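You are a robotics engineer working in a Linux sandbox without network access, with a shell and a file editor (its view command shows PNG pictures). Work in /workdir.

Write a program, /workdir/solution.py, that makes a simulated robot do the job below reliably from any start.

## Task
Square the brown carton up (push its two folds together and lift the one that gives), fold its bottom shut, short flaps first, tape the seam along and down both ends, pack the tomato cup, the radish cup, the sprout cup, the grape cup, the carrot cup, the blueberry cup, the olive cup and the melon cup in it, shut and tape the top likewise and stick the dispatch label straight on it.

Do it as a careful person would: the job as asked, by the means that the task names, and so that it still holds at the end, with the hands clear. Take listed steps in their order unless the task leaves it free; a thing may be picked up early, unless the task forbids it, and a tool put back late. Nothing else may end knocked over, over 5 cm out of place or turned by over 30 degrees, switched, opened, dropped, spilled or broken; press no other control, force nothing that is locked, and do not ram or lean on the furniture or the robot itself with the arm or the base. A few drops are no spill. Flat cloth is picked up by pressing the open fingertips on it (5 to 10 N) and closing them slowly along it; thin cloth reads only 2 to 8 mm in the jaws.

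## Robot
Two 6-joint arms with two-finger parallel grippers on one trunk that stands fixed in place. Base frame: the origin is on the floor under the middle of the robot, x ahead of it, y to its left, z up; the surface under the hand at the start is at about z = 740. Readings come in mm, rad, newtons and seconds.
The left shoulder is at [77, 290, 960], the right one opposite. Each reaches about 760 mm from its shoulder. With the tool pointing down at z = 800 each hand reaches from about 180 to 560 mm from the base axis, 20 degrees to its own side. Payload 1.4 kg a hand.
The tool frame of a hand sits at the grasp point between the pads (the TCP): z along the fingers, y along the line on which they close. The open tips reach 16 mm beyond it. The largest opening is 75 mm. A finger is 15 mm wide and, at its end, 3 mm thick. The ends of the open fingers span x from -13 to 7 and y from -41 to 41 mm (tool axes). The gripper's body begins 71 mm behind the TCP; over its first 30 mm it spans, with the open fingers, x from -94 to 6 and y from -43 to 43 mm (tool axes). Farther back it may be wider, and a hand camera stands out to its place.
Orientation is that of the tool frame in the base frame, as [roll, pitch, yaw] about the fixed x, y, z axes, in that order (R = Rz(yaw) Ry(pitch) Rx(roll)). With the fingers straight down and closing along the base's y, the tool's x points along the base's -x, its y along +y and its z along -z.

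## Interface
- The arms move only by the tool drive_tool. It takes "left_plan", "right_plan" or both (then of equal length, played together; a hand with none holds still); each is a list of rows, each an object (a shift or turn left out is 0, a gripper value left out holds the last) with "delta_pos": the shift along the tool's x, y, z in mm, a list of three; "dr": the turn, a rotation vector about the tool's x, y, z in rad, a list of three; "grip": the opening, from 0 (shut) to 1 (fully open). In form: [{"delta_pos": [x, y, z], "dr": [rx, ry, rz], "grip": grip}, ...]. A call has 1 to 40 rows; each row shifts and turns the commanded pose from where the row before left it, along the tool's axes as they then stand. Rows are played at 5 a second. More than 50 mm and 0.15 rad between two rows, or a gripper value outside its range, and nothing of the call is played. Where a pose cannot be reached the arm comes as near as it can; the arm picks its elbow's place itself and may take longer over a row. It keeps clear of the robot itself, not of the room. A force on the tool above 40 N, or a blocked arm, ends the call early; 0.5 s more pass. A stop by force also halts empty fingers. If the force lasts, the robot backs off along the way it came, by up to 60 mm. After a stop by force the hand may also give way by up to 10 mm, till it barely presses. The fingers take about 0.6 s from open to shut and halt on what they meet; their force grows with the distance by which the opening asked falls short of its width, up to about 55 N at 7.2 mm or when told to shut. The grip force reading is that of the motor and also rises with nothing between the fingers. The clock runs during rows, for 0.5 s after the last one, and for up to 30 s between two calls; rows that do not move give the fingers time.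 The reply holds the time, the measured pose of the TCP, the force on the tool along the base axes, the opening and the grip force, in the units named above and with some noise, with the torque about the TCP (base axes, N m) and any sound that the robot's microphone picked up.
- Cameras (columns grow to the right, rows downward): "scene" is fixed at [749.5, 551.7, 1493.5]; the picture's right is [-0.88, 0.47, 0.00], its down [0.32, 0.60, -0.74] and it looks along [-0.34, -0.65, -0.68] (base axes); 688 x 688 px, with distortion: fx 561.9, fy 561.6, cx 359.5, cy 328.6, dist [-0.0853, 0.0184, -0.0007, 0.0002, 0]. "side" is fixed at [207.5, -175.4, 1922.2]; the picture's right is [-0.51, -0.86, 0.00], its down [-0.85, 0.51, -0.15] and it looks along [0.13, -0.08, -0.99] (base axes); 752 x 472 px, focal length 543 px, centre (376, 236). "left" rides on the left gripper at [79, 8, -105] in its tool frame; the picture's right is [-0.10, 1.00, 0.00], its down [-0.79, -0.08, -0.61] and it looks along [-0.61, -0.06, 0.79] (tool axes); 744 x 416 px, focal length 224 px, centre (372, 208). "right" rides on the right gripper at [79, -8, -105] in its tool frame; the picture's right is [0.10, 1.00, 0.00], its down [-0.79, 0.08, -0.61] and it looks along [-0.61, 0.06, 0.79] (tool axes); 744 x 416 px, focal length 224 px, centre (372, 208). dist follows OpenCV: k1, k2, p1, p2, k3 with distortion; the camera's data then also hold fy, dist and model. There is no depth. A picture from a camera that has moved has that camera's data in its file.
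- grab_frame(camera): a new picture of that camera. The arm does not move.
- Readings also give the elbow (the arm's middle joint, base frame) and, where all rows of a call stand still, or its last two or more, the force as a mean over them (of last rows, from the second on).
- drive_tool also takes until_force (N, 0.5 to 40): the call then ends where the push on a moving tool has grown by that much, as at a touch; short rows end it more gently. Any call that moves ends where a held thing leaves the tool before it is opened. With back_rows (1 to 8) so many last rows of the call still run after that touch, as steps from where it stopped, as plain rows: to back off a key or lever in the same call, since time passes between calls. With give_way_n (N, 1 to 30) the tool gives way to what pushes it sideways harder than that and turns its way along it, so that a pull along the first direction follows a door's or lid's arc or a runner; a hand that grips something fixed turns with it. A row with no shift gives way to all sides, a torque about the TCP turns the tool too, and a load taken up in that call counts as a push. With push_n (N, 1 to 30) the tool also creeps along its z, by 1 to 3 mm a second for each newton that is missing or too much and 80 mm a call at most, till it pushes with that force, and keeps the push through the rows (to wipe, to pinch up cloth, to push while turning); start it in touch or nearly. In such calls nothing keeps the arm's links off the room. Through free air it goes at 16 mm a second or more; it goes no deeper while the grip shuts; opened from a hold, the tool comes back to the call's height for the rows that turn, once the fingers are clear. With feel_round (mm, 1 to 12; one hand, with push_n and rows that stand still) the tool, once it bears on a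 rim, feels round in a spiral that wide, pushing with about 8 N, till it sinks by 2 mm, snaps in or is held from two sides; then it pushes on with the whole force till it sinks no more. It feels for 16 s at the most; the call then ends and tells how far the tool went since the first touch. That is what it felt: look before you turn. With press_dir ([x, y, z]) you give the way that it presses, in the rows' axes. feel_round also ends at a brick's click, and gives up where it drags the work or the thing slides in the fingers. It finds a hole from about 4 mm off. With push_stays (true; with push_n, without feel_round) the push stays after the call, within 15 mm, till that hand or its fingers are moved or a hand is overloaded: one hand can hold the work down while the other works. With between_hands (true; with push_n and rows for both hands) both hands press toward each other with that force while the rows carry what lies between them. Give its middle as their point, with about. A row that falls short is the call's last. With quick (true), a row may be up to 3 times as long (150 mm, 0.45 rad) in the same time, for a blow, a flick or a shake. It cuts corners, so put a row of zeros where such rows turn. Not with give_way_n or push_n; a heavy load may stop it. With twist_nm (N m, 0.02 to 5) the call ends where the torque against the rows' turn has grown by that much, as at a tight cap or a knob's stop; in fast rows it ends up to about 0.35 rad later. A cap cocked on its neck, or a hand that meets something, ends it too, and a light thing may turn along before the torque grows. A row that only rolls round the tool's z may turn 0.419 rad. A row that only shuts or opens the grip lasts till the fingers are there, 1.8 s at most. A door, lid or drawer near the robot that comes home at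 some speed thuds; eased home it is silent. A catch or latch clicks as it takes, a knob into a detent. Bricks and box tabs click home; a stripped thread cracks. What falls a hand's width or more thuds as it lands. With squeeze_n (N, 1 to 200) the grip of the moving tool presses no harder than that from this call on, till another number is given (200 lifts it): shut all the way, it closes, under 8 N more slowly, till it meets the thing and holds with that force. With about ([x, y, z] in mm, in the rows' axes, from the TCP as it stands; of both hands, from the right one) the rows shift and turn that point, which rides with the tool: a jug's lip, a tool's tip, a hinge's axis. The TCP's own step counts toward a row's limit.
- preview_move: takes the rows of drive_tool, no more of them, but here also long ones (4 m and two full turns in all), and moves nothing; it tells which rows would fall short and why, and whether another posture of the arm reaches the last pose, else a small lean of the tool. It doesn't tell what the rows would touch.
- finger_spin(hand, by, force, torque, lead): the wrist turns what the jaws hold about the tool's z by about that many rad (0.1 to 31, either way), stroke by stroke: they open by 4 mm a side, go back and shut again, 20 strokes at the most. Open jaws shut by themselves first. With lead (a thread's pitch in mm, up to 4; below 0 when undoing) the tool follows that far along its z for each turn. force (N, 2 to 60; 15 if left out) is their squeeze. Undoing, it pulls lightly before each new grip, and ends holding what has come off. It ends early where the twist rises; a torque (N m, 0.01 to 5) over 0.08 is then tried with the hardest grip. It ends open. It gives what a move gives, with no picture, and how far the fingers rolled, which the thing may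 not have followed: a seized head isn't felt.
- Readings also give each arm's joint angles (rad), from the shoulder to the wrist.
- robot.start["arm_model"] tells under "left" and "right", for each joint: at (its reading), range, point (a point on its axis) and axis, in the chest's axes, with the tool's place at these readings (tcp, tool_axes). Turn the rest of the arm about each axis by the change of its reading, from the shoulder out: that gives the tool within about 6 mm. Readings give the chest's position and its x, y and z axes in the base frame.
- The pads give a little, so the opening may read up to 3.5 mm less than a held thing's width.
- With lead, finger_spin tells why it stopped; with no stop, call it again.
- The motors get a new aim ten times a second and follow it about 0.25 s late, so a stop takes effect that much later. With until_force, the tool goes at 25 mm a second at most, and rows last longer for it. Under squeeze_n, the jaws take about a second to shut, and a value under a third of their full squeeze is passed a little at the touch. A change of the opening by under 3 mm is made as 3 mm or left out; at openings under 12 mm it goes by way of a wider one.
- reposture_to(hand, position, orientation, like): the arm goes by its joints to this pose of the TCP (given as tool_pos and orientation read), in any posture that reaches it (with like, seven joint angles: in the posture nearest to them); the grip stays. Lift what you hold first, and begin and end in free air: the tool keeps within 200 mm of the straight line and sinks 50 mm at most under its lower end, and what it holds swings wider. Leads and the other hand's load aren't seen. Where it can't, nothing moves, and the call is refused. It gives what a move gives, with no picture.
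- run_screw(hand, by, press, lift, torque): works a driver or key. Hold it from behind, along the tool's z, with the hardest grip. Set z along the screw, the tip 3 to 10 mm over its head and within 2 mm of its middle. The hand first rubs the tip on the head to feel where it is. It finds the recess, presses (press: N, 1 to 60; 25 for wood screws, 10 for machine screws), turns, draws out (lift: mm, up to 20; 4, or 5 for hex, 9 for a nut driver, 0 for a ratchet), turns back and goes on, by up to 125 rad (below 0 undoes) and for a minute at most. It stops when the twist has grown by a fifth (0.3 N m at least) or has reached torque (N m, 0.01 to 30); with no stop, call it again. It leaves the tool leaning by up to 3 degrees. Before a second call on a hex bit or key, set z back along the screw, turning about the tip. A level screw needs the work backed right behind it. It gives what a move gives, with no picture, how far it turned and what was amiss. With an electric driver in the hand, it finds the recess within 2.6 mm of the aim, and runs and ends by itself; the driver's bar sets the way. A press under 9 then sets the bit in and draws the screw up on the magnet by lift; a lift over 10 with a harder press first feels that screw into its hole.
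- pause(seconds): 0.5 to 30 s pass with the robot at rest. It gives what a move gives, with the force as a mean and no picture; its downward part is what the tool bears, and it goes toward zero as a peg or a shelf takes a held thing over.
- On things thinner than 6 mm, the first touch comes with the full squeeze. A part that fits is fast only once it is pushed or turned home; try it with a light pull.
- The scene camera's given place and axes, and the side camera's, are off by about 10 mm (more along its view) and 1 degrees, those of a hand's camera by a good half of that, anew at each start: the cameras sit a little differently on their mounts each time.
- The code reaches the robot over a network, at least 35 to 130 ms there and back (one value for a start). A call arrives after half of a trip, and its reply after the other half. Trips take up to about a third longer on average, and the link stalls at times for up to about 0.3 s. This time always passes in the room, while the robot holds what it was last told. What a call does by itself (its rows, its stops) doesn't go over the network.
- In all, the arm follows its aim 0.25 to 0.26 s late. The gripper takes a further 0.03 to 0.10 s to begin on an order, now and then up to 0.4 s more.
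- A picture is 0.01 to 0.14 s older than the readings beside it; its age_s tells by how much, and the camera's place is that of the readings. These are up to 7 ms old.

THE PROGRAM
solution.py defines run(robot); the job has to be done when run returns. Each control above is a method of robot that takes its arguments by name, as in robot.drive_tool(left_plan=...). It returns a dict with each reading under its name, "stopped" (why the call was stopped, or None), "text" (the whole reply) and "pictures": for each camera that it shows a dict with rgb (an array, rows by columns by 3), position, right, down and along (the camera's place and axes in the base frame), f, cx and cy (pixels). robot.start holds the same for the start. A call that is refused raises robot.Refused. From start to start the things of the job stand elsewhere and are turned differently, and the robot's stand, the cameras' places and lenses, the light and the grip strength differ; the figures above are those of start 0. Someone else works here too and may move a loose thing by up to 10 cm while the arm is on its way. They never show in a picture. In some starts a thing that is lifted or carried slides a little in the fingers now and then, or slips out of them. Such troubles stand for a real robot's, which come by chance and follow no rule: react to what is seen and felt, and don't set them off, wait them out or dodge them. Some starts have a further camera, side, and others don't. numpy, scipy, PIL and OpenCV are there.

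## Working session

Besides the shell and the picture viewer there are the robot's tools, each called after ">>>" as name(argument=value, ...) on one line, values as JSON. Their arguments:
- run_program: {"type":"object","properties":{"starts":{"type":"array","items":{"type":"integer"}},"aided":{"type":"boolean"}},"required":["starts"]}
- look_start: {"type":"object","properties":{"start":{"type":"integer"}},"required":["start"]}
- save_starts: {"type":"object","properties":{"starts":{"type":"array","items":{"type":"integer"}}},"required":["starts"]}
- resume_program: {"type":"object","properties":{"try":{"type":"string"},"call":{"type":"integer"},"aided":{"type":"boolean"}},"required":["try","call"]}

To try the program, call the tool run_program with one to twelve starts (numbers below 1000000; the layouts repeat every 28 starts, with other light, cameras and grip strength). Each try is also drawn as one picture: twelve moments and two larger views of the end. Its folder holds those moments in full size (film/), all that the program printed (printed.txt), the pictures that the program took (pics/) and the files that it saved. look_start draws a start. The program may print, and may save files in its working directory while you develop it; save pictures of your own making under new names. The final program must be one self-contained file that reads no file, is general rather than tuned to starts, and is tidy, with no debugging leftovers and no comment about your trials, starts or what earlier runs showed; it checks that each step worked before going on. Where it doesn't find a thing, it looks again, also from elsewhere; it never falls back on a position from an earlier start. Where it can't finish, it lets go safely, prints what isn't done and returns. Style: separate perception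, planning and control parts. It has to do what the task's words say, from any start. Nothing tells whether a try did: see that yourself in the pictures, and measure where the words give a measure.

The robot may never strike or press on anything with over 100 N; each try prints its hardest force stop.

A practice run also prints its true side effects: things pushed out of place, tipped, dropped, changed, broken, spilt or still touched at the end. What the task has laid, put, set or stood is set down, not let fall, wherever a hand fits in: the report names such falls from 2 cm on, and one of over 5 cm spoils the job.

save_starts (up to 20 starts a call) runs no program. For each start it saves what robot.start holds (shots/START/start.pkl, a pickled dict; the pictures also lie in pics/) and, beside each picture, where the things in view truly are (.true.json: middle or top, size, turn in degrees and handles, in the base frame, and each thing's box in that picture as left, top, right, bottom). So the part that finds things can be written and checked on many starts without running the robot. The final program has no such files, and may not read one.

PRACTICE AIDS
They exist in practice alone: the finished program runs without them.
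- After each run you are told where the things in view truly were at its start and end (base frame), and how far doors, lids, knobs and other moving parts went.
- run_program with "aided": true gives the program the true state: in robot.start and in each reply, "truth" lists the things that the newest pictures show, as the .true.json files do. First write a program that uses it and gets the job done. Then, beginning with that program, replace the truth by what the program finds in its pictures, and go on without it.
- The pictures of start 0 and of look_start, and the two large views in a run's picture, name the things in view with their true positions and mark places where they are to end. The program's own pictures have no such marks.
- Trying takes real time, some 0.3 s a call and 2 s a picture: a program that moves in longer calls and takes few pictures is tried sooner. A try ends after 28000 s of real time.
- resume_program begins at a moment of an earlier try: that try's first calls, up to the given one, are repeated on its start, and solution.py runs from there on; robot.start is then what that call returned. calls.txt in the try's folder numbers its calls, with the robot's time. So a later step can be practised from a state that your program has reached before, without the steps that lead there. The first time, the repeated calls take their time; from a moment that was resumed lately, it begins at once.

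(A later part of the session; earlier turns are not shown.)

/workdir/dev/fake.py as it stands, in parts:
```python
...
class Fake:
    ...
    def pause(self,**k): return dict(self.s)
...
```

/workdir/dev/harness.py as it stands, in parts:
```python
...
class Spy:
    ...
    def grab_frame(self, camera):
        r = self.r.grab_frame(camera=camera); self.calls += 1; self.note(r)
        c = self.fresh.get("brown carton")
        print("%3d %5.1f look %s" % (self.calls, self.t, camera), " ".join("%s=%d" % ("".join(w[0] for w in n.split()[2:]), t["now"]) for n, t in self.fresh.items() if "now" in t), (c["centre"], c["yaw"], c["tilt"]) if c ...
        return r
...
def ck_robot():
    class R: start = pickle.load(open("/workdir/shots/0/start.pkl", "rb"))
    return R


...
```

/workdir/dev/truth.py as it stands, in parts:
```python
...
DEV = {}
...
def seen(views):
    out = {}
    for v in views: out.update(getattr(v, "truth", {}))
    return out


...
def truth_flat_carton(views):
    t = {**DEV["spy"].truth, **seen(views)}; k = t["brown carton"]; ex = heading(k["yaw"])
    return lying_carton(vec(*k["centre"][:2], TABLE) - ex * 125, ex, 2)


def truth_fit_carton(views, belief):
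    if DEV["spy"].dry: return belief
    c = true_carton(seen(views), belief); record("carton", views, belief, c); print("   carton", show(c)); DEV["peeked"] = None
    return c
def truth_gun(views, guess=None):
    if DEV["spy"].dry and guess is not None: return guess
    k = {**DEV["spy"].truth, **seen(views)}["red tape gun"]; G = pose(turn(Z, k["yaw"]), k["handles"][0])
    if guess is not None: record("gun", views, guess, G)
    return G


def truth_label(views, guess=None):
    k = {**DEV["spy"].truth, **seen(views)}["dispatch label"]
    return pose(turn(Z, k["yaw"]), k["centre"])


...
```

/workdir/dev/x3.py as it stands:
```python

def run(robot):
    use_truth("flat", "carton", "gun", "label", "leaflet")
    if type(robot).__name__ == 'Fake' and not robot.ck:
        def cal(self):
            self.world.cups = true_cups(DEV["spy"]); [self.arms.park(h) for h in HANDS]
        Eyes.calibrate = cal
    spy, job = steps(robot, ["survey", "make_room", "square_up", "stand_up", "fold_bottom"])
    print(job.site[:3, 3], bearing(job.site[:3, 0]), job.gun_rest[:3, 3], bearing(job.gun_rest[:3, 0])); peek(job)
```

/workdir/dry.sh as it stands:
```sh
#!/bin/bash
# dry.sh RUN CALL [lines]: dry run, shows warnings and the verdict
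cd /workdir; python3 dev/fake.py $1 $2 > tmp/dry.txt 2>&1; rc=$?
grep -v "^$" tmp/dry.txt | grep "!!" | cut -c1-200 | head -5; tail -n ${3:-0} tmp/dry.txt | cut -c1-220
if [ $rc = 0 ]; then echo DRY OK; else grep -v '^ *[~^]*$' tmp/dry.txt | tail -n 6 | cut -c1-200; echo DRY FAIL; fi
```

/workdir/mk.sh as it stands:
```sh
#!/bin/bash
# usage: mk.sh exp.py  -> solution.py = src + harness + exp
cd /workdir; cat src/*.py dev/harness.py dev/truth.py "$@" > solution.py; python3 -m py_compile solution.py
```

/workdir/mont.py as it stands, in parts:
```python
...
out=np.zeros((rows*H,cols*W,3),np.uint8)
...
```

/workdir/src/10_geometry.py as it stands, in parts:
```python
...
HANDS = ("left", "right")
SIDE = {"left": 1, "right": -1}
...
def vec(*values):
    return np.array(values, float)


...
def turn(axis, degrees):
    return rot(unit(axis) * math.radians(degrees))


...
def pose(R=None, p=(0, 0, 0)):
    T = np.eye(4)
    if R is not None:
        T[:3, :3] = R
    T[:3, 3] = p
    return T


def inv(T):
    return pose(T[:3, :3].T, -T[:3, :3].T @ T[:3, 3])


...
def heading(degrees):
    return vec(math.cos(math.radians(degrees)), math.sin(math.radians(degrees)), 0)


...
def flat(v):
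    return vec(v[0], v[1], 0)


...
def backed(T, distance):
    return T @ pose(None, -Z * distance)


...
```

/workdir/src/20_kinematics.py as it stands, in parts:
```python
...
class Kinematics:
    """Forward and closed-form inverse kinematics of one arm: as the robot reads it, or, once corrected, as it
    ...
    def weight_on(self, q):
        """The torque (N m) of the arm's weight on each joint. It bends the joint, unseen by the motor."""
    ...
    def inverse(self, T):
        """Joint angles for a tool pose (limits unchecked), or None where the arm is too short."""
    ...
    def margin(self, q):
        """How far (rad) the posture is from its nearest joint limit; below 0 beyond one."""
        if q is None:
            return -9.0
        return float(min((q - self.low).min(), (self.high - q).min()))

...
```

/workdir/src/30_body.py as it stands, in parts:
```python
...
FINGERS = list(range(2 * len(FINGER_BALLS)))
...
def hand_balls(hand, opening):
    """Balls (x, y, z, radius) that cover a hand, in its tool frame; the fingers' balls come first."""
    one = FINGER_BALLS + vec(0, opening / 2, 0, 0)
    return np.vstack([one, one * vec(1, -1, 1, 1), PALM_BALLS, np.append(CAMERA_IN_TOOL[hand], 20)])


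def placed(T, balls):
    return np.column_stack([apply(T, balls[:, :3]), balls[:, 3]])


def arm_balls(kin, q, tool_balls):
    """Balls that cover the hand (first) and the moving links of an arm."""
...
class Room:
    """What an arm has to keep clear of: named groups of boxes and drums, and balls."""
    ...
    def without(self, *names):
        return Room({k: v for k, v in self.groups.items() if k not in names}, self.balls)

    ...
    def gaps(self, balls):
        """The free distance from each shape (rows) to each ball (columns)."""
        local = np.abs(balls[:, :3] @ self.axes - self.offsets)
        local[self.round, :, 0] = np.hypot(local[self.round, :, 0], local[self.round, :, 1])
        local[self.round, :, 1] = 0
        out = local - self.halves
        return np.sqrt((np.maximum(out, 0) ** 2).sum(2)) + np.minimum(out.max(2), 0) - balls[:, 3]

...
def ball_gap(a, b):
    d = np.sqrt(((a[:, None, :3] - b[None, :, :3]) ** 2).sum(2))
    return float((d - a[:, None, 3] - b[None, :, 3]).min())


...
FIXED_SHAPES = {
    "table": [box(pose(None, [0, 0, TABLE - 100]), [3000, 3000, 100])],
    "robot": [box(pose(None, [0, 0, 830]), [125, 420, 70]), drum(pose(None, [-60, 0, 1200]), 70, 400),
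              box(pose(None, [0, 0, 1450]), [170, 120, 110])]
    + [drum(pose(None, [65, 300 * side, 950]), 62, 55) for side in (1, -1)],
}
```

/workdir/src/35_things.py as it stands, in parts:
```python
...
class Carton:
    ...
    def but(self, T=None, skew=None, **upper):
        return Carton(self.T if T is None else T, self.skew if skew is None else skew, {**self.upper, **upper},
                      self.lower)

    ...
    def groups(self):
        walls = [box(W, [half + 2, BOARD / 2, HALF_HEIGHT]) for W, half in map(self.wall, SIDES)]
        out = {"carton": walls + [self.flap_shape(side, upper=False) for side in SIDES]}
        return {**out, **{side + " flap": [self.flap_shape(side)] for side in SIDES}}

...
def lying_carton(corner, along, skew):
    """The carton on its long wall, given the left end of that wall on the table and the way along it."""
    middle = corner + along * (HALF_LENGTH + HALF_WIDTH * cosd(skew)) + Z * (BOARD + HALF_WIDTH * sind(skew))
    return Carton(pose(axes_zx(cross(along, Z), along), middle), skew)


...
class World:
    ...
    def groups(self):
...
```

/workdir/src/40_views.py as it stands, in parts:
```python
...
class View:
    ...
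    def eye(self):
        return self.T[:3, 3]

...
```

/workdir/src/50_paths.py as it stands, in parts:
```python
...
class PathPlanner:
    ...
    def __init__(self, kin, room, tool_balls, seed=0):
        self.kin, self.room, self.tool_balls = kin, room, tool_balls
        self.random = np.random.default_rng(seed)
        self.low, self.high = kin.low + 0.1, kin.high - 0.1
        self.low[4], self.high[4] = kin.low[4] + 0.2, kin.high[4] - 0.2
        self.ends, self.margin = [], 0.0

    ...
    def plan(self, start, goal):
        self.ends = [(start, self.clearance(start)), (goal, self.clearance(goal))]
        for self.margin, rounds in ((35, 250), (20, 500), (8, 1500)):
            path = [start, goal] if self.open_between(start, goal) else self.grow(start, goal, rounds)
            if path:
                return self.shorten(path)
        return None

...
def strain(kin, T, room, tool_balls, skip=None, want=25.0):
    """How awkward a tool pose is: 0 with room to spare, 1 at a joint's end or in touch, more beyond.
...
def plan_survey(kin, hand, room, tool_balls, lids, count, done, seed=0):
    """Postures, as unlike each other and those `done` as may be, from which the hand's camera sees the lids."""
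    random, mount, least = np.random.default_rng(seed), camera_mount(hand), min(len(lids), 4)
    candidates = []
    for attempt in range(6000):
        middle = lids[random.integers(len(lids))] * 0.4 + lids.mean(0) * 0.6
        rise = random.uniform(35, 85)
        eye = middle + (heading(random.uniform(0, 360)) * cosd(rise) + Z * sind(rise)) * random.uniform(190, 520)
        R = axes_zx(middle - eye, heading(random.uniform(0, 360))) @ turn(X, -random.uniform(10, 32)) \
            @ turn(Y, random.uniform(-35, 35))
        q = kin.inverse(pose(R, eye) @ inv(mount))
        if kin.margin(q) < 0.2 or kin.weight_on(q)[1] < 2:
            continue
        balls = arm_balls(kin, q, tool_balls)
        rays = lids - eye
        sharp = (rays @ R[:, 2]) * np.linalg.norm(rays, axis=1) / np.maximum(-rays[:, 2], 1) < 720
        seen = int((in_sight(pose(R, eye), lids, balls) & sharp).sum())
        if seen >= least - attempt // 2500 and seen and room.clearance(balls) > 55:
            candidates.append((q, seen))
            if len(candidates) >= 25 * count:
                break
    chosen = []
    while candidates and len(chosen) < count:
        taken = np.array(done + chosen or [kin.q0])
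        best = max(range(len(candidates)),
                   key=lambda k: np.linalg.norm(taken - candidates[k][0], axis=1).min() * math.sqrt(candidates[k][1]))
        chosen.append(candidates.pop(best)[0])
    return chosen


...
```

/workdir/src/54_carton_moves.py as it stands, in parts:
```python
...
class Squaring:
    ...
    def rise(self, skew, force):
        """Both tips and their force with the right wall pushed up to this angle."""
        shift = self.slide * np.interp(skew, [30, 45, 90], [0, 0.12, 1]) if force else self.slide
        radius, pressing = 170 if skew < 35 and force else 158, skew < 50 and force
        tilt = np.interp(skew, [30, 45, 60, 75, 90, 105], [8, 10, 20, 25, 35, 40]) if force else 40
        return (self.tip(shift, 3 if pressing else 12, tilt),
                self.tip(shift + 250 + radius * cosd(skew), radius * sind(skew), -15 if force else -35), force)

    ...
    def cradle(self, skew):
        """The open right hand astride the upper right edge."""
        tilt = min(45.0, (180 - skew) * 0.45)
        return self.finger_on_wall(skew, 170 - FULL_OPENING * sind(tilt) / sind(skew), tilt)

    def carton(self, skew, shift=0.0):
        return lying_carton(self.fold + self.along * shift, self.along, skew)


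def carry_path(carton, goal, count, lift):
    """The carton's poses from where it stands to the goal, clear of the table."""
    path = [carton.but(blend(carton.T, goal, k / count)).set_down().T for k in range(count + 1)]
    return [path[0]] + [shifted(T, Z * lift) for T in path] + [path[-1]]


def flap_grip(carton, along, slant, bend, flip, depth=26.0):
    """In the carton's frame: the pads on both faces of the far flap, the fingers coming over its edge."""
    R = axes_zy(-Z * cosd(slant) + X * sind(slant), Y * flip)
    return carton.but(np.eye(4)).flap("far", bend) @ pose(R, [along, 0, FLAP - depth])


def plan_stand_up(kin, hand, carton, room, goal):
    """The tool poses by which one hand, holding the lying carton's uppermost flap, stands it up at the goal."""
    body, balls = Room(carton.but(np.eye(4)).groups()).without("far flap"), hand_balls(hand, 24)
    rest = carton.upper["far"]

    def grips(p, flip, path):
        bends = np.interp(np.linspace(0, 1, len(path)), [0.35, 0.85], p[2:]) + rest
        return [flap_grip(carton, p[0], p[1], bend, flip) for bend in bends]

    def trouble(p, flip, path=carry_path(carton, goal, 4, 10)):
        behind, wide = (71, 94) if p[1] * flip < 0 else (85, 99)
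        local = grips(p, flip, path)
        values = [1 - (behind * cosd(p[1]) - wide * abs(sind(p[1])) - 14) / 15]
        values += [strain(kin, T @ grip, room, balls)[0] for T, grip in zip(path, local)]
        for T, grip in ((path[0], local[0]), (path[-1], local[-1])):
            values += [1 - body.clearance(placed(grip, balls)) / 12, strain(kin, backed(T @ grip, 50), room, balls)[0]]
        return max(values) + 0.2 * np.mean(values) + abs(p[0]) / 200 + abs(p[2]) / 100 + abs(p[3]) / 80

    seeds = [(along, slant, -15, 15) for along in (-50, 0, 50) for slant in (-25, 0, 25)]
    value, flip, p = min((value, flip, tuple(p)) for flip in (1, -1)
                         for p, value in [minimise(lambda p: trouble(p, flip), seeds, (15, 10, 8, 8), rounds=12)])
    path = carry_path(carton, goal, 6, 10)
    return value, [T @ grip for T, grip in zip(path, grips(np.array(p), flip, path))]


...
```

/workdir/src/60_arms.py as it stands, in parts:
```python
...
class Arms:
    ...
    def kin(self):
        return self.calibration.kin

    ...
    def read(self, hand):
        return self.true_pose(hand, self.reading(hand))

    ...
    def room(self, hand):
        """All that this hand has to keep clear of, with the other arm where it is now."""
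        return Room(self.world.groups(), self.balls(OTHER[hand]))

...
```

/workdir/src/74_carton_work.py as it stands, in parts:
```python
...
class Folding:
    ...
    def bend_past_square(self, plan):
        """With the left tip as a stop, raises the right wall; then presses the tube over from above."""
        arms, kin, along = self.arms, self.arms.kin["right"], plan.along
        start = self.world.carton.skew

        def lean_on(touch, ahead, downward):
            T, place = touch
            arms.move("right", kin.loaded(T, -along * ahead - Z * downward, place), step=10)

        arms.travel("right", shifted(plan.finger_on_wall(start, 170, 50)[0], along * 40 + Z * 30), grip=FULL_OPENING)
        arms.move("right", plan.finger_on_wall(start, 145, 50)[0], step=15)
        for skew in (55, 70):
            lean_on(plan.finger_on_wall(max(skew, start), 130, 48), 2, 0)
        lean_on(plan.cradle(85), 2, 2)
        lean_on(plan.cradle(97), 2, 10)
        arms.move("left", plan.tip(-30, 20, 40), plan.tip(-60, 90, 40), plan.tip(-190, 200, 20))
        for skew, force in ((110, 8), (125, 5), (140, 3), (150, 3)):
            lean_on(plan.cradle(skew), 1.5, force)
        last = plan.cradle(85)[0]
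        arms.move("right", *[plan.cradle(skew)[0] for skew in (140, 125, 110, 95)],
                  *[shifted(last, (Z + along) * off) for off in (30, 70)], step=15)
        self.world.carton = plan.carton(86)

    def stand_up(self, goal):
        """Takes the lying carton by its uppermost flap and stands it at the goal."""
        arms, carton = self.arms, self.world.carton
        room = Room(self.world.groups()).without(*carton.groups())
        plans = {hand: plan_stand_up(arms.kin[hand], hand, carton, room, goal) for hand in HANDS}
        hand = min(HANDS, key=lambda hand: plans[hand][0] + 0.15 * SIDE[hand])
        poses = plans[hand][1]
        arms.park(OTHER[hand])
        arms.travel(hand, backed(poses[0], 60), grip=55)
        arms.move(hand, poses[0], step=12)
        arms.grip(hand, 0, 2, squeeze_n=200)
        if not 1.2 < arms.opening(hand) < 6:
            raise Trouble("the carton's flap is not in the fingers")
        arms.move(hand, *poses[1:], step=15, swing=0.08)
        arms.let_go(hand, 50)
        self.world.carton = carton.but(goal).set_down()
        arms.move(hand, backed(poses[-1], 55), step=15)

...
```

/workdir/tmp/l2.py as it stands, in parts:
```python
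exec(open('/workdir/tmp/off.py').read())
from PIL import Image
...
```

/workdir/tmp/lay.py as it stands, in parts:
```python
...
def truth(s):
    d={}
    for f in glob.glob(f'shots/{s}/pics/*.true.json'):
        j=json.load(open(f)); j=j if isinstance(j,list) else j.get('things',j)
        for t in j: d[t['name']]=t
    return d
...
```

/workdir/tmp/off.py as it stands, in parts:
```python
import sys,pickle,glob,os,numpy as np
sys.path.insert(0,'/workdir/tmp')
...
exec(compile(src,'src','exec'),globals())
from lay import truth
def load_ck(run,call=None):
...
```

```bash
cd /workdir && python3 - <<'E'
exec(open('/workdir/tmp/off.py').read())
for s in range(28):
    t=truth(s); c=t.get('brown carton'); g=t.get('red tape gun'); l=t.get('dispatch label')
    print(s,c and (c['centre'][:2],c['yaw']),g and c and (np.subtract(g['handles'][0],c['centre'])[:2].tolist(),g['yaw']),'' if l else 'NOLABEL', sum(n.endswith(' cup') for n in t),end=' | ')
E
```

```text
0 ([383.0, -72.0], -83.0) None  8 | 1 None None  8 | 2 ([335.0, -28.0], -81.0) None  8 | 3 ([332.0, 354.0], -45.0) None  8 | 4 ([372.0, 69.0], -72.0) None  8 | 5 ([366.0, 56.0], -105.0) None  8 | 6 ([361.0, -87.0], -87.0) None  8 | 7 ([433.0, 85.0], -88.0) None  8 | 8 ([408.0, 50.0], -76.0) ([-93.0, -424.0], 10.0)  8 | 9 ([458.0, 63.0], -113.0) None  8 | 10 None None  8 | 11 ([435.0, 65.0], -90.0) None  8 | 12 ([380.0, -8.0], -83.0) None  8 | 13 ([335.0, 65.0], -90.0) None  8 | 14 ([422.0, -26.0], -87.0) None  8 | 15 ([335.0, 65.0], -90.0) None  8 | 16 ([335.0, -35.0], -90.0) None  8 | 17 ([370.0, -5.0], -84.0) None  8 | 18 ([462.0, 56.0], -74.0) None  8 | 19 ([485.0, -85.0], -90.0) None  8 | 20 ([364.0, 47.0], -71.0) None  8 | 21 ([435.0, 65.0], -90.0) ([-70.0, -439.0], 10.0)  8 | 22 ([393.0, 63.0], -86.0) None  8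 | 23 ([338.0, -48.0], -83.0) None  8 | 24 ([407.0, 47.0], -60.0) None  8 | 25 ([335.0, 65.0], -90.0) None  8 | 26 ([336.0, 5.0], -111.0) ([-71.0, -429.0], 10.0)  8 | 27 ([485.0, 65.0], -90.0) None  8 | 
```

```bash
cd /workdir && python3 - <<'E'
def sub(f,a,b):
    s=open(f).read(); assert a in s,(f,a); open(f,'w').write(s.replace(a,b,1))
f='dev/truth.py'
sub(f,'''    k = {**DEV["spy"].truth, **seen(views)}["red tape gun"]; G''','''    t = {**DEV["spy"].truth, **seen(views)}
    if "red tape gun" not in t:
        print("   NO GUN IN TRUTH")
        if guess is not None: return guess
        c = truth_flat_carton(views); a = 45 if c.T[1, 3] > 250 else 0
        return pose(turn(Z, 10 + a), flat(c.T[:3, 3]) + turn(Z, a) @ vec(-70, -350, 769))
    k = t["red tape gun"]; G''')
sub(f,'''k = t["brown carton"]; ex = heading(k["yaw"])
''','''k = t.get("brown carton")
    if k is None:
        i = t["brown carton inside"]; k = dict(yaw=i["yaw"], centre=vec(*i["top"]) + heading(i["yaw"] + 90) * 42)
    ex = heading(k["yaw"])
''')
E
./mk.sh dev/x3.py && time ./dry.sh start 11 8
```

```text
 62  90.6 pop:1508         R[ 432 -401  882] e[0 0 0] a0 F[0 0 0] o0.0 !! right margin 0.03 q=[-0.44, 0.91, 1.0, 1.5, 1.02, -0.52]
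   NO GUN IN TRUTH
== survey done: call 2, t 7
== make_room done: call 38, t 59
 62  90.6 pop:1508         R[ 432 -401  882] e[0 0 0] a0 F[0 0 0] o0.0 !! right margin 0.03 q=[-0.44, 0.91, 1.0, 1.5, 1.02, -0.52]
== square_up done: call 78, t 116
== stand_up done: call 91, t 143
== fold_bottom done: call 141, t 225
[400. -80. 874.] -90.0 [ 382.1 -512.3  769. ] 71.74559495145456
DRY OK
real	0m8.554s
user	0m8.534s
sys	0m0.218s
```

```bash
cd /workdir && sed -i 's/radius \* sind(skew), -15 if force else -35), force)/radius * sind(skew), -15 if force else -12 - skew \/ 4), force)/' src/54_carton_moves.py && ./mk.sh dev/x3.py && ./dry.sh start 11 1
```

```text
[400. -80. 874.] -90.0 [ 382.1 -512.3  769. ] 71.74559495145456
DRY OK
```

>>> run_program(starts=[11], aided=true)

```text
start 11: the program crashed; ended at 269 s after 138 calls; force stops 0; side effects: none; picture: runs/074_start11/film.png
truly, at the start (base frame, mm): brown carton middle [435.0, 65.0, 742.0], turned -90.0 degrees; tomato cup middle [408.0, 251.0, 770.0], turned 72.0 degrees; brown carton inside top [393.0, 65.0, 828.0], turned -90.0 degrees; radish cup middle [323.0, -532.0, 770.0], turned 174.0 degrees; sprout cup middle [404.0, 373.0, 770.0], turned 97.0 degrees; grape cup middle [504.0, 273.0, 770.0], turned 157.0 degrees; carrot cup middle [660.0, 352.0, 770.0], turned 110.0 degrees; blueberry cup middle [569.0, 384.0, 770.0], turned 164.0 degrees; olive cup middle [620.0, 210.0, 770.0], turned -94.0 degrees; melon cup middle [778.0, 278.0, 770.0], turned -145.0 degrees; dispatch label middle [510.0, -475.0, 815.0], turned -90.0 degrees; brown carton back bottom flap middle [344.0, -105.0, 752.0], turned to 0.0 degrees (shut 90.0, open 0.0); brown carton front bottom flap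 middle [344.0, 65.0, 742.0], turned to 0.0 degrees (shut 90.0, open 0.0); brown carton left bottom flap middle [348.0, 105.0, 749.0], turned to 0.0 degrees (shut 90.0, open 0.0); brown carton back wall middle [435.0, -105.0, 752.0], turned to 178.0 degrees (shut 90.0, open 0.0); brown carton left wall middle [435.0, 105.0, 749.0], turned to 2.0 degrees (shut 90.0, open 0.0)
truly, at the end (base frame, mm): brown carton middle [441.0, -77.0, 742.0], turned -90.0 degrees; tomato cup middle [401.0, 277.0, 770.0], turned 61.0 degrees; radish cup middle [323.0, -532.0, 770.0], turned 174.0 degrees; sprout cup middle [404.0, 373.0, 770.0], turned 97.0 degrees; grape cup middle [502.0, 301.0, 770.0], turned 160.0 degrees; carrot cup middle [660.0, 352.0, 770.0], turned 110.0 degrees; blueberry cup middle [569.0, 384.0, 770.0], turned 164.0 degrees; olive cup middle [620.0, 210.0, 770.0], turned -94.0 degrees; melon cup middle [778.0, 278.0, 770.0], turned -145.0 degrees; dispatch label middle [510.0, -475.0, 815.0], turned -90.0 degrees; brown carton back bottom flap middle [350.0, -104.0, 913.0], turned to 0.0 degrees (shut 90.0, open 0.0); brown carton back wall middle [441.0, -104.0, 913.0], turned to 99.2 degrees (shut 90.0, open 0.0); brown carton right bottom flap middle [353.0, -217.0, 827.0], turned to -0.0 degrees (shut 90.0, open 0.0); brown carton left bottom flap middle [354.0, 36.0, 828.0], turned to 0.0 degrees (shut 90.0, open 0.0); brown carton back top flap middle [532.0, -105.0, 913.0], turned to 0.0 degrees (shut 90.0, open 0.0); brown carton left wall middle [442.0, 36.0, 828.0], turned to 80.8 degrees (shut 90.0, open 0.0)
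truly, parts that move: brown carton back bottom flap turns from 90 (shut) to 0 (open) degrees: 0 at the start, 0 to 0 on the way, 0 at the end; brown carton front bottom flap turns from 90 (shut) to 0 (open) degrees: 0 at the start, 0 to 0.1 on the way, 0.1 at the end; brown carton left bottom flap turns from 90 (shut) to 0 (open) degrees: 0 at the start, 0 to 0 on the way, 0 at the end; brown carton back wall turns from 90 (shut) to 0 (open) degrees: 178 at the start, 45 to 178 on the way, 99.2 at the end; brown carton left wall turns from 90 (shut) to 0 (open) degrees: 2 at the start, 2 to 118.1 on the way, 80.8 at the end; brown carton left top flap turns from 90 (shut) to 0 (open) degrees: 0 at the start, 0 to 2.7 on the way, 1.4 at the end; brown carton front top flap turns from 90 (shut) to 0 (open) degrees: 0 at the start, 0 to 0.1 on the way, 0.1 at the end; brown carton back top flap turns from 90 (shut) to 0 (open) degrees: 0 at the start, 0 to 0 on the way, 0 at the end
== survey done: call 48, t 113
== make_room done: call 86, t 178
   carton at [435. -20. 747.] yaw -90 pitch 90 roll -0 skew 2 up [0, 0, 0, 0] low [0, 0, 0, 0]
   carton at [ 432. -155.  803.] yaw -91 pitch 90 roll 0 skew 44 up [0, 0, 0, 0] low [1, 0, 0, 0]
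== square_up done: call 128, t 245
   carton at [441. -91. 827.] yaw -90 pitch 90 roll -0 skew 81 up [0, 0, 0, 0] low [0, 0, 0, 0]
Traceback (most recent call last):
  File "solution.py", line 1870, in run
    spy, job = steps(robot, ["survey", "make_room", "square_up", "stand_up", "fold_bottom"])
               ~~~~~^^^^^^^^^^^^^^^^^^^^^^^^^^^^^^^^^^^^^^^^^^^^^^^^^^^^^^^^^^^^^^^^^^^^^^^^
  File "solution.py", line 1861, in steps
    getattr(job, name)(); checkpoint(job, name)
    ~~~~~~~~~~~~~~~~~~^^
  File "solution.py", line 1640, in stand_up
    self.folding.stand_up(self.site)
    ~~~~~~~~~~~~~~~~~~~~~^^^^^^^^^^^
  File "solution.py", line 1546, in stand_up
    raise Trouble("the carton's flap is not in the fingers")
<run_path>.Trouble: the carton's flap is not in the fingers
```

```bash
cd /workdir && sed -n '49,138p' runs/074_start11/trace.txt | grep -v look | cut -c1-135 | awk 'NR<=6||NR>=27'
```

```text
 49 121.4 hand_view:1344   R[ 425 -415  963] e[-1  1  1] a1 F[-5  2 -1] o75.1 
 51 122.9 hand_view:1344   R[ 425 -415  964] e[-1  1  1] a0 F[-3  2 -1] o75.1 
 53 126.0 take_gun:1462    R[ 379 -371  879] e[0 1 0] a0 F[-4  0  0] o52.0 
 54 127.2 take_gun:1463    R[ 380 -371  815] e[0 1 1] a0 F[ 0 -1  2] o52.0 
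 55 128.4 take_gun:1465    R[ 380 -371  770] e[0 0 1] a0 F[-1  0  3] o52.0 
 56 129.7 take_gun:1466    R[ 380 -372  770] e[ 0 -1  1] a0 F[-1  0  1] o21.8 
 79 167.0 take_cup:1422    L[504 271 824] e[0 1 0] a0 F[1 0 2] o74.5 
 80 168.2 take_cup:1423    L[503 271 788] e[-1  1  2] a0 F[ 0 -1  2] o74.5 
 81 170.6 take_cup:1424    L[504 271 786] e[0 1 1] a0 F[-6  0  0] o52.2 
 82 172.2 take_cup:1429    L[504 271 865] e[ 0  0 -2] a0 F[-3 -1 -3] o52.6 
 83 173.1 leave_cup:1433   L[499 300 866] e[-1  0 -1] a0 F[9 0 0] o52.6 
 84 175.1 leave_cup:1434   L[501 301 788] e[1 1 2] a0 F[2 1 4] o52.6 
 85 176.3 let_go:1274      L[499 300 787] e[-1  0  1] a0 F[2 0 1] o74.5 
 86 177.7 leave_cup:1437   L[500 301 856] e[ 0  1 -1] a0 F[ 0  0 -1] o74.5 
 87 179.9 hand_view:1344   L[ 374  186 1004] e[ 3  1 -1] a1 F[5 1 1] o74.5 
 89 184.7 hand_view:1344   R[ 352 -318  967] e[-1 -1 -1] a1 F[-5  2 -1] o51.8 
 93 187.1 pop:1499         L[432 204 848] e[0 0 2] a0 F[-6  3  1] o47.5 
 94 189.6 pop:1499         R[ 430 -247  846] e[-2  0  0] a0 F[-2  0  1] o0.0 
 95 190.8 pop:1500         L[432 206 779] e[0 2 1] a0 F[-1  0  1] o0.0 R[ 431 -246  777] e[-1  0 -1] a0 F[ 0 -1  2] o0.0 
 96 191.6 pop:1502         L[431 204 777] e[-1  1  0] a0 F[-5  2  0] o0.0 
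 97 192.4 pop:1502         R[ 432 -247  778] e[-1  0 -1] a0 F[-7  0  2] o0.0 
 98 193.4 pop:1503         L[432 203 759] e[0 0 1] a0 F[-3  1  2] o0.0 R[ 433 -246  760] e[0 0 0] a0 F[0 0 2] o0.0 
 99 195.3 squeeze:1494     L[434 191 759] e[ 0 10 -3] a3 F[-5  4  0] o0.0 R[ 434 -231  760] e[  1 -10  -1] a3 F[-1 -4  1] o0.0 
100 197.6 squeeze:1494     L[433 187 759] e[ -4  41 -10] a11 F[-3 16  0] o0.0 R[ 431 -226  765] e[ -3 -41 -10] a12 F[  7 -15  -3] o0.0 
101 199.8 squeeze:1494     L[434 183 759] e[ -6  72 -24] a21 F[-5 28  1] o0.0 R[ 431 -222  771] e[ -4 -72 -22] a21 F[  7 -26   0] o0.0 
102 201.6 squeeze:1494     L[434 182 760] e[ -5  72 -23] a21 F[-5 26  0] o0.0 R[ 431 -219  800] e[ -3 -69 -23] a21 F[  0 -24   2] o0.0 
103 203.2 squeeze:1494     L[435 188 759] e[-2 31 -7] a9 F[1 9 0] o0.0 R[ 431 -210  840] e[ -2 -30 -10] a9 F[ -1 -10   1] o0.0 
104 204.4 squeeze:1494     L[433 184 758] e[-3 37 -7] a10 F[-5 14  3] o0.0 R[ 431 -192  869] e[ -3 -26  -6] a7 F[ -2 -11   4] o0.0 
105 206.0 squeeze:1494     L[432 149 763] e[ -3  37 -13] a11 F[ 1 12  0] o0.0 R[ 428 -198  898] e[ -5 -19  -1] a5 F[ 5 -7  8] o0.0 
106 207.4 squeeze:1494     L[432 107 762] e[ -3  33 -14] a9 F[ 0 11  1] o0.0 R[ 426 -193  918] e[-7 -7  5] a1 F[ 0 -6 12] o0.0 
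107 208.7 squeeze:1494     L[434  47 768] e[ 1  8 -6] a2 F[ 4  0 -3] o0.0 R[ 428 -188  922] e[-5  2  4] a1 F[-4  0  2] o0.0 
108 210.1 squeeze:1494     L[433  49 768] e[ 1  5 -4] a2 F[ 3  1 -1] o0.0 R[ 429 -156  914] e[-5 -5  1] a1 F[-6 -3  1] o0.0 
109 212.1 squeeze:1494     L[431  55 765] e[-1  0  0] a0 F[-1  0  0] o0.0 R[ 431 -242  909] e[-1 -1 -1] a1 F[-7  2  0] o0.0 
110 213.7 squeeze:1494     L[432  55 765] e[0 0 0] a0 F[-2  0  0] o0.0 R[ 431 -302  885] e[-1  0  1] a0 F[-2  0  0] o0.0 
111 215.5 squeeze:1494     L[432  55 765] e[0 0 0] a0 F[-1  0  0] o0.0 R[ 433 -346  836] e[1 1 2] a0 F[0 1 2] o0.0 
112 217.1 pop:1508         R[ 431 -396  882] e[-1  1 -2] a0 F[-1  0 -4] o0.0 
113 220.1 hand_view:1344   R[ 343 -342 1097] e[ 0 -1  0] a0 F[ 3 -2  3] o0.0 
117 224.0 bend_past_squa:1520 R[ 416 -368  925] e[-3 -1  0] a1 F[-3  4  0] o74.5 
118 225.6 bend_past_squa:1521 R[ 419 -310  877] e[-1 -1 -1] a0 F[ 4 -5 -2] o74.5 
119 227.2 lean_on:1518     R[ 418 -275  885] e[-1 -1 -1] a0 F[ 4 -4 -1] o74.5 
120 228.6 lean_on:1518     R[ 418 -246  900] e[-2 -2 -2] a0 F[ 6 -5  0] o74.5 
121 230.0 lean_on:1518     R[ 419 -208  898] e[0 0 4] a1 F[ 1 -5  4] o75.1 
122 231.2 lean_on:1518     R[ 420 -180  900] e[ 9  5 14] a5 F[ 2 -5 12] o75.1 
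123 234.3 bend_past_squa:1526 L[439 226 952] e[ 1 -1 -3] a1 F[-1 -1 -3] o0.0 
124 235.7 lean_on:1518     R[ 422 -143  895] e[ 9 10 12] a5 F[-1  1  7] o75.1 
125 237.3 lean_on:1518     R[ 423 -107  880] e[5 8 7] a4 F[-2  1  3] o74.7 
126 238.7 lean_on:1518     R[427 -73 862] e[ 5  9 13] a4 F[-1 -9 18] o74.5 
127 239.9 lean_on:1518     R[437 -44 854] e[14 21 25] a8 F[ -7 -12  30] o74.7 
128 244.6 bend_past_squa:1530 R[ 420 -281  963] e[ 0 -1 -2] a1 F[-6  3 -2] o74.5 
129 248.4 hand_view:1344   L[ 335  174 1103] e[ 0  0 -1] a0 F[ 0 -1  0] o0.0 
131 252.5 hand_view:1344   R[ 344 -306 1069] e[-1  0 -1] a1 F[ 2 -3  2] o74.5 
135 258.7 park:1282        L[130 561 985] e[0 1 0] a1 F[1 0 0] o0.0 
136 266.1 stand_up:1542    R[ 298 -106  988] e[-2 -1 -1] a0 F[ 0 -1  2] o55.4 
137 267.8 stand_up:1543    R[ 345 -105  953] e[-1 -2  1] a0 F[-1  0  3] o55.4 
138 269.2 stand_up:1544    R[ 345 -105  952] e[-1 -1  0] a0 F[-2 -2  0] o0.0 
```

```bash
cd /workdir && python3 - <<'E'
def sub(f,a,b):
    s=open(f).read(); assert a in s,(f,a); open(f,'w').write(s.replace(a,b,1))
f='src/54_carton_moves.py'
sub(f,"return max(values) + 0.2 * np.mean(values) + abs(p[0]) / 200 + abs(p[2]) / 100 + abs(p[3]) / 80","""strained = max(0, abs(p[0]) - 85) / 10 + max(0, np.abs(p[2:]).max() - 15) / 5
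        return max(values) + 0.2 * np.mean(values) + abs(p[0]) / 200 + np.abs(p[2:]).sum() / 100 + strained""")
sub(f,"seeds = [(along, slant, -15, 15)","seeds = [(along, slant, -10, 12)")
sub(f,"""    return value, [T @ grip""","""    DBG = p, flip
    return value, [T @ grip""")
E
cat >> dev/truth.py <<'E'


def why(kin, T, room, tool_balls, skip=None):
    q = kin.inverse(T)
    if q is None: return "unreachable"
    b = arm_balls(kin, q, tool_balls); g = room.gaps(b)
    if skip is not None: g[:, skip] = 999
    s, k = np.unravel_index(g.argmin(), g.shape); m = np.minimum(q - kin.low, kin.high - q)
    other = "" if room.balls is None else " arm %.0f" % ball_gap(b, room.balls)
    return "j%d %.2f %s/b%d %.0f%s" % (m.argmin(), m.min(), room.names[s], k, g.min(), other)
E
sed -i '/DBG = p, flip/d' src/54_carton_moves.py
cat > tmp/p1.py <<'E'
exec(open('/workdir/tmp/off.py').read())
job,ck=load_ck(74,128); arms=job.arms; room=Room(FIXED_SHAPES)
for x in (350,400,440,480):
  for y in (-90,-30):
    c=lying_carton(vec(x,y+138,740),-Y,81); out=[]
    for h in HANDS:
        k=arms.nominal[h]; v,P=plan_stand_up(k,h,c,room,job.site); G=inv(c.T)@P[0]
        out.append('%s %.2f al %.0f z %s [%s | %s]'%(h[0],v,G[0,3],G[:3,2].round(1),why(k,backed(P[0],50),room,hand_balls(h,24)),why(k,backed(P[-1],50),room,hand_balls(h,24))))
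    print(x,y,*out)
E
python3 tmp/p1.py; python3 mont.py 74 'film/1[01]*' 2 1 2>&1 | tail -n 1; ls runs/074_start11/film; sed -n 1,12p mont.py
```

```text
350 -90 l 1.50 al -33 z [ 0.6 -0.2 -0.8] [j2 0.00 robot/b34 -1 | j3 0.40 robot/b44 79] r 1.60 al 59 z [ 0.1 -0.3 -1. ] [j2 0.24 robot/b36 -3 | j3 0.06 robot/b44 80]
350 -30 l 1.59 al -5 z [ 0.5 -0.2 -0.8] [j2 -0.06 robot/b34 -2 | j2 0.34 robot/b44 79] r 1.64 al 12 z [ 0.1 -0.2 -1. ] [j3 0.24 robot/b38 -9 | j3 -0.10 robot/b44 78]
400 -90 l 0.91 al -3 z [ 0.5 -0.2 -0.8] [j2 0.18 robot/b25 20 | j2 0.31 robot/b44 79] r 1.23 al 8 z [-0.  -0.2 -1. ] [j2 0.12 robot/b26 25 | j3 0.03 robot/b44 79]
400 -30 l 1.50 al 3 z [ 0.5 -0.1 -0.9] [j2 -0.05 robot/b25 -2 | j2 0.18 robot/b44 79] r 0.82 al 14 z [-0.1 -0.2 -1. ] [j2 0.17 robot/b26 16 | j3 0.14 robot/b44 81]
440 -90 l 0.95 al -32 z [ 0.4 -0.1 -0.9] [j2 0.16 robot/b29 15 | j2 0.26 robot/b44 79] r 1.20 al 14 z [ 0.  -0.3 -1. ] [j2 0.03 robot/b28 48 | j3 0.02 robot/b44 79]
440 -30 l 1.33 al 14 z [ 0.5 -0.2 -0.8] [j2 0.00 robot/b29 32 | j2 0.28 robot/b44 79] r 0.85 al 14 z [-0.1 -0.2 -1. ] [j2 0.11 robot/b29 34 | j3 0.14 robot/b44 81]
480 -90 l 0.80 al -18 z [ 0.5 -0.2 -0.9] [j2 0.22 robot/b29 45 | j2 0.31 robot/b44 79] r 1.27 al 15 z [ 0.1 -0.1 -1. ] [j2 -0.03 robot/b36 8 | j3 -0.03 robot/b44 79]
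480 -30 l 1.24 al 3 z [ 0.5 -0.2 -0.8] [j2 0.05 robot/b29 54 | j2 0.26 robot/b44 79] r 0.91 al -38 z [-0.2 -0.2 -1. ] [j2 0.20 robot/b29 44 | j3 0.19 robot/b44 80]
ValueError: max() iterable argument is empty
00_0s.png
01_19s.png
02_39s.png
03_64s.png
04_83s.png
05_108s.png
06_136s.png
07_163s.png
08_185s.png
09_217s.png
10_248s.png
11_269s.png
import sys,glob,cv2,numpy as np,os
# mont.py run pattern [cols] [scale] [first:last]
run=sys.argv[1]
if run=='last': run=sorted(glob.glob('runs/*'),key=os.path.getmtime)[-1]
elif not os.path.isdir(run): run=glob.glob(f'runs/{int(run):03d}_*')[0]
pats=sys.argv[2].split(',')
fs=sorted(f for p in pats for f in glob.glob(f'{run}/pics/*{p}*.png') if not os.path.basename(f).startswith('000'))
cols=int(sys.argv[3]) if len(sys.argv)>3 else 2
sc=float(sys.argv[4]) if len(sys.argv)>4 else 1
if len(sys.argv)>5 and sys.argv[5]!=':':
    a,b=sys.argv[5].split(':'); fs=fs[int(a) if a else None:int(b) if b else None]
crop=[int(v) for v in sys.argv[6].split(',')] if len(sys.argv)>6 else None
```

```bash
cd /workdir && sed -i '/self.high\[2\] = min(self.high\[2\], 2.65)/d' src/20_kinematics.py && python3 - <<'E'
def sub(f,a,b):
    s=open(f).read(); assert a in s,(f,a); open(f,'w').write(s.replace(a,b,1))
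f='src/54_carton_moves.py'
s=open(f).read(); i=s.index('    body, balls = Room(carton.but(np.eye(4)).groups()).without("far flap")'); j=s.index('    value, flip, p = min(')
s=s[:i]+'''    body, balls = Room(carton.but(np.eye(4)).groups()), hand_balls(hand, 30)

    def grips(p, flip, path):
        bends = np.interp(np.linspace(0, 1, len(path)), [0.35, 0.85], p[2:]) + carton.upper["far"]
        return [flap_grip(carton, p[0], p[1], bend, flip) for bend in bends]

    def trouble(p, flip, path=carry_path(carton, goal, 4, 10)):
        local = grips(p, flip, path)
        values = [strain(kin, T @ grip, room, balls)[0] for T, grip in zip(path, local)]
        for T, grip in ((path[0], local[0]), (path[-1], local[-1])):
            gaps = body.gaps(placed(grip, balls))
            gaps[body.names.index("far flap"), FINGERS] = 99
            values += [1 - gaps.min() / 16, strain(kin, backed(T @ grip, 50), room, balls)[0]]
        strained = max(0, abs(p[0]) - 75) / 10 + max(0, abs(p[1]) - 50) / 10 + max(0, np.abs(p[2:]).max() - 15) / 5
        return max(values) + 0.2 * np.mean(values) + abs(p[0]) / 300 + np.abs(p[2:]).sum() / 150 + strained

    seeds = [(along, slant, -10, 10) for along in (-60, 0, 60) for slant in (-45, -25, 0, 25, 45)]
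'''+s[j:]
open(f,'w').write(s)
sub('tmp/p1.py',"k=arms.nominal[h];","k=Kinematics(ck_robot().start,h);")
sub('tmp/p1.py',"(-90,-30)","(-140,-90,-30)")
sub('tmp/p1.py',"(350,400,440,480)","(340,380,440)")
E
python3 tmp/p1.py; python3 -c "
exec(open('/workdir/tmp/off.py').read()); print(Kinematics(ck_robot().start,'left').high)"
```

```text
340 -140 l 0.88 al -26 z [ 0.8 -0.2 -0.6] [j3 0.42 robot/b23 11 | j3 0.66 robot/b44 81] r 1.07 al -52 z [-0.4 -0.2 -0.9] [j2 0.21 robot/b34 9 | j3 0.36 robot/b40 81]
340 -90 l 0.86 al -25 z [ 0.7 -0.2 -0.7] [j2 0.29 robot/b23 11 | j3 0.45 robot/b44 79] r 0.91 al -28 z [-0.4 -0.2 -0.9] [j2 0.17 robot/b34 11 | j3 0.34 robot/b44 83]
340 -30 l 0.87 al -25 z [ 0.6 -0.2 -0.8] [j2 0.18 robot/b23 14 | j2 0.29 robot/b44 78] r 0.83 al 32 z [-0.4 -0.2 -0.9] [j2 0.17 robot/b34 11 | j3 0.33 robot/b44 86]
380 -140 l 0.41 al -35 z [ 0.8 -0.2 -0.6] [j3 0.36 robot/b25 21 | j3 0.47 robot/b44 79] r 0.86 al -61 z [-0.3 -0.2 -0.9] [j2 0.21 robot/b22 15 | j3 0.22 robot/b44 80]
380 -90 l 0.44 al -25 z [ 0.6 -0.2 -0.7] [j2 0.36 robot/b27 22 | j3 0.44 robot/b44 79] r 0.56 al -60 z [-0.4 -0.2 -0.9] [j2 0.31 robot/b22 22 | j3 0.33 robot/b44 81]
380 -30 l 0.49 al -32 z [ 0.4 -0.2 -0.9] [j2 0.31 robot/b27 21 | j3 0.34 robot/b44 79] r 0.43 al -27 z [-0.4 -0.2 -0.9] [j2 0.36 robot/b22 23 | j3 0.33 robot/b44 83]
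440 -140 l 0.28 al -32 z [ 0.5 -0.2 -0.9] [j3 0.51 robot/b29 25 | j3 0.38 robot/b44 79] r 0.91 al -58 z [-0.3 -0.2 -0.9] [j2 0.19 robot/b36 38 | j3 0.20 robot/b44 79]
440 -90 l 0.29 al -41 z [ 0.5 -0.2 -0.8] [j3 0.38 robot/b29 27 | j3 0.35 robot/b44 79] r 0.55 al -58 z [-0.3 -0.2 -0.9] [j2 0.31 robot/b28 43 | j3 0.30 robot/b44 81]
440 -30 l 0.43 al -28 z [ 0.5 -0.2 -0.8] [j2 0.30 robot/b29 44 | j3 0.36 robot/b44 79] r 0.25 al -17 z [-0.3 -0.2 -0.9] [j2 0.37 robot/b28 41 | j3 0.36 robot/b40 84]
[3.  2.1 3.1 1.5 3.1 2.1]
```

```bash
cd /workdir && python3 - <<'E'
def sub(f,a,b):
    s=open(f).read(); assert a in s,(f,a); open(f,'w').write(s.replace(a,b,1))
f='src/74_carton_work.py'
sub(f,'''((110, 8), (125, 5), (140, 3), (150, 3)):
            lean_on(plan.cradle(skew), 1.5, force)
''','''((110, 8), (125, 5), (138, 5)):
            lean_on(plan.cradle(skew), 1.5, force)
        arms.pause(8)
''')
sub(f,"for skew in (140, 125, 110, 95)]","for skew in (125, 110, 95)]")
sub(f,"key=lambda hand: plans[hand][0] + 0.15 * SIDE[hand])","key=lambda hand: plans[hand][0])")
sub('src/50_paths.py',"self.low[4], self.high[4] = kin.low[4] + 0.2, kin.high[4] - 0.2","self.low[4], self.high[4], self.high[2] = kin.low[4] + 0.2, kin.high[4] - 0.2, kin.high[2] - 0.35")
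sub('src/50_paths.py',"if kin.margin(q) < 0.2 or kin.weight_on(q)[1] < 2:","if kin.margin(q) < 0.2 or q[2] > 2.45 or kin.weight_on(q)[1] < 2:")
E
./mk.sh dev/x3.py && ./dry.sh start 11 1
```

```text
[400. -80. 874.] -90.0 [ 382.1 -512.3  769. ] 71.74559495145456
DRY OK
```

>>> run_program(starts=[11], aided=true)

```text
start 11: the program ran to its end; ended at 381 s after 191 calls; force stops 0; side effects: cup carton back bottom is still touched; cup carton front bottom is still touched; picture: runs/075_start11/film.png
truly, at the start (base frame, mm): brown carton middle [435.0, 65.0, 742.0], turned -90.0 degrees; tomato cup middle [408.0, 251.0, 770.0], turned 72.0 degrees; brown carton inside top [393.0, 65.0, 828.0], turned -90.0 degrees; radish cup middle [323.0, -532.0, 770.0], turned 174.0 degrees; sprout cup middle [404.0, 373.0, 770.0], turned 97.0 degrees; grape cup middle [504.0, 273.0, 770.0], turned 157.0 degrees; carrot cup middle [660.0, 352.0, 770.0], turned 110.0 degrees; blueberry cup middle [569.0, 384.0, 770.0], turned 164.0 degrees; olive cup middle [620.0, 210.0, 770.0], turned -94.0 degrees; melon cup middle [778.0, 278.0, 770.0], turned -145.0 degrees; dispatch label middle [510.0, -475.0, 815.0], turned -90.0 degrees; brown carton back bottom flap middle [344.0, -105.0, 752.0], turned to 0.0 degrees (shut 90.0, open 0.0); brown carton front bottom flap middle [344.0, 65.0, 742.0], turned to 0.0 degrees (shut 90.0, open 0.0); brown carton left bottom flap middle [348.0, 105.0, 749.0], turned to 0.0 degrees (shut 90.0, open 0.0); brown carton back wall middle [435.0, -105.0, 752.0], turned to 178.0 degrees (shut 90.0, open 0.0); brown carton left wall middle [435.0, 105.0, 749.0], turned to 2.0 degrees (shut 90.0, open 0.0)
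truly, at the end (base frame, mm): brown carton middle [315.0, -85.0, 874.0], turned -85.0 degrees; tomato cup middle [399.0, 275.0, 770.0], turned 77.0 degrees; brown carton inside top [401.0, -79.0, 916.0], turned -85.0 degrees; radish cup middle [323.0, -532.0, 770.0], turned 174.0 degrees; sprout cup middle [404.0, 373.0, 770.0], turned 97.0 degrees; grape cup middle [497.0, 301.0, 770.0], turned 159.0 degrees; carrot cup middle [660.0, 352.0, 770.0], turned 110.0 degrees; blueberry cup middle [569.0, 384.0, 770.0], turned 164.0 degrees; olive cup middle [620.0, 210.0, 770.0], turned -94.0 degrees; melon cup middle [778.0, 278.0, 770.0], turned -145.0 degrees; dispatch label middle [510.0, -475.0, 815.0], turned -90.0 degrees; brown carton left bottom flap middle [396.0, 8.0, 913.0], turned to 97.3 degrees (shut 90.0, open 0.0); brown carton back bottom flap middle [444.0, -69.0, 922.0], turned to 89.2 degrees (shut 90.0, open 0.0); brown carton left wall middle [391.0, 51.0, 874.0], turned to 92.0 degrees (shut 90.0, open 0.0); brown carton front bottom flap middle [358.0, -82.0, 922.0], turned to 90.4 degrees (shut 90.0, open 0.0); brown carton back wall middle [487.0, -66.0, 874.0], turned to 88.0 degrees (shut 90.0, open 0.0)
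truly, parts that move: brown carton back bottom flap turns from 90 (shut) to 0 (open) degrees: 0 at the start, -8.7 to 90.2 on the way, 89.2 at the end; brown carton front bottom flap turns from 90 (shut) to 0 (open) degrees: 0 at the start, -5.1 to 90.6 on the way, 90.4 at the end; brown carton left bottom flap turns from 90 (shut) to 0 (open) degrees: 0 at the start, 0 to 159.7 on the way, 97.3 at the end; brown carton back wall turns from 90 (shut) to 0 (open) degrees: 178 at the start, 45 to 178 on the way, 88 at the end; brown carton left wall turns from 90 (shut) to 0 (open) degrees: 2 at the start, 2 to 116.3 on the way, 92 at the end; brown carton left top flap turns from 90 (shut) to 0 (open) degrees: 0 at the start, 0 to 1.8 on the way, 1.2 at the end; brown carton front top flap turns from 90 (shut) to 0 (open) degrees: 0 at the start, 0 to 0.2 on the way, 0.2 at the end; brown carton back top flap turns from 90 (shut) to 0 (open) degrees: 0 at the start, 0 to 0 on the way, 0 at the end
== survey done: call 48, t 114
== make_room done: call 84, t 178
   carton at [435. -20. 747.] yaw -90 pitch 90 roll 0 skew 2 up [0, 0, 0, 0] low [0, 0, 0, 0]
   carton at [ 432. -155.  800.] yaw -91 pitch 90 roll -0 skew 42 up [0, 0, 0, 0] low [1, 0, 0, 0]
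== square_up done: call 126, t 250
   carton at [438. -75. 828.] yaw -91 pitch 90 roll -0 skew 93 up [0, 0, 0, 0] low [0, 0, 0, 0]
== stand_up done: call 139, t 283
   carton at [395. -72. 874.] yaw -89 pitch -0 roll 0 skew 88 up [0, 0, 0, 1] low [1, 0, 0, 0]
   carton at [394. -73. 874.] yaw -86 pitch -0 roll -0 skew 92 up [98, 93, -1, -2] low [1, 0, 0, 0]
== fold_bottom done: call 189, t 381
[400. -80. 874.] -90.0 [ 287.4 -461.9  769. ] 31.630459204541427
    at [401. -76. 874.] yaw -85 pitch -0 roll -0 skew 92 up [97, 93, 90, 89] low [1, 0, 0, 0]
```

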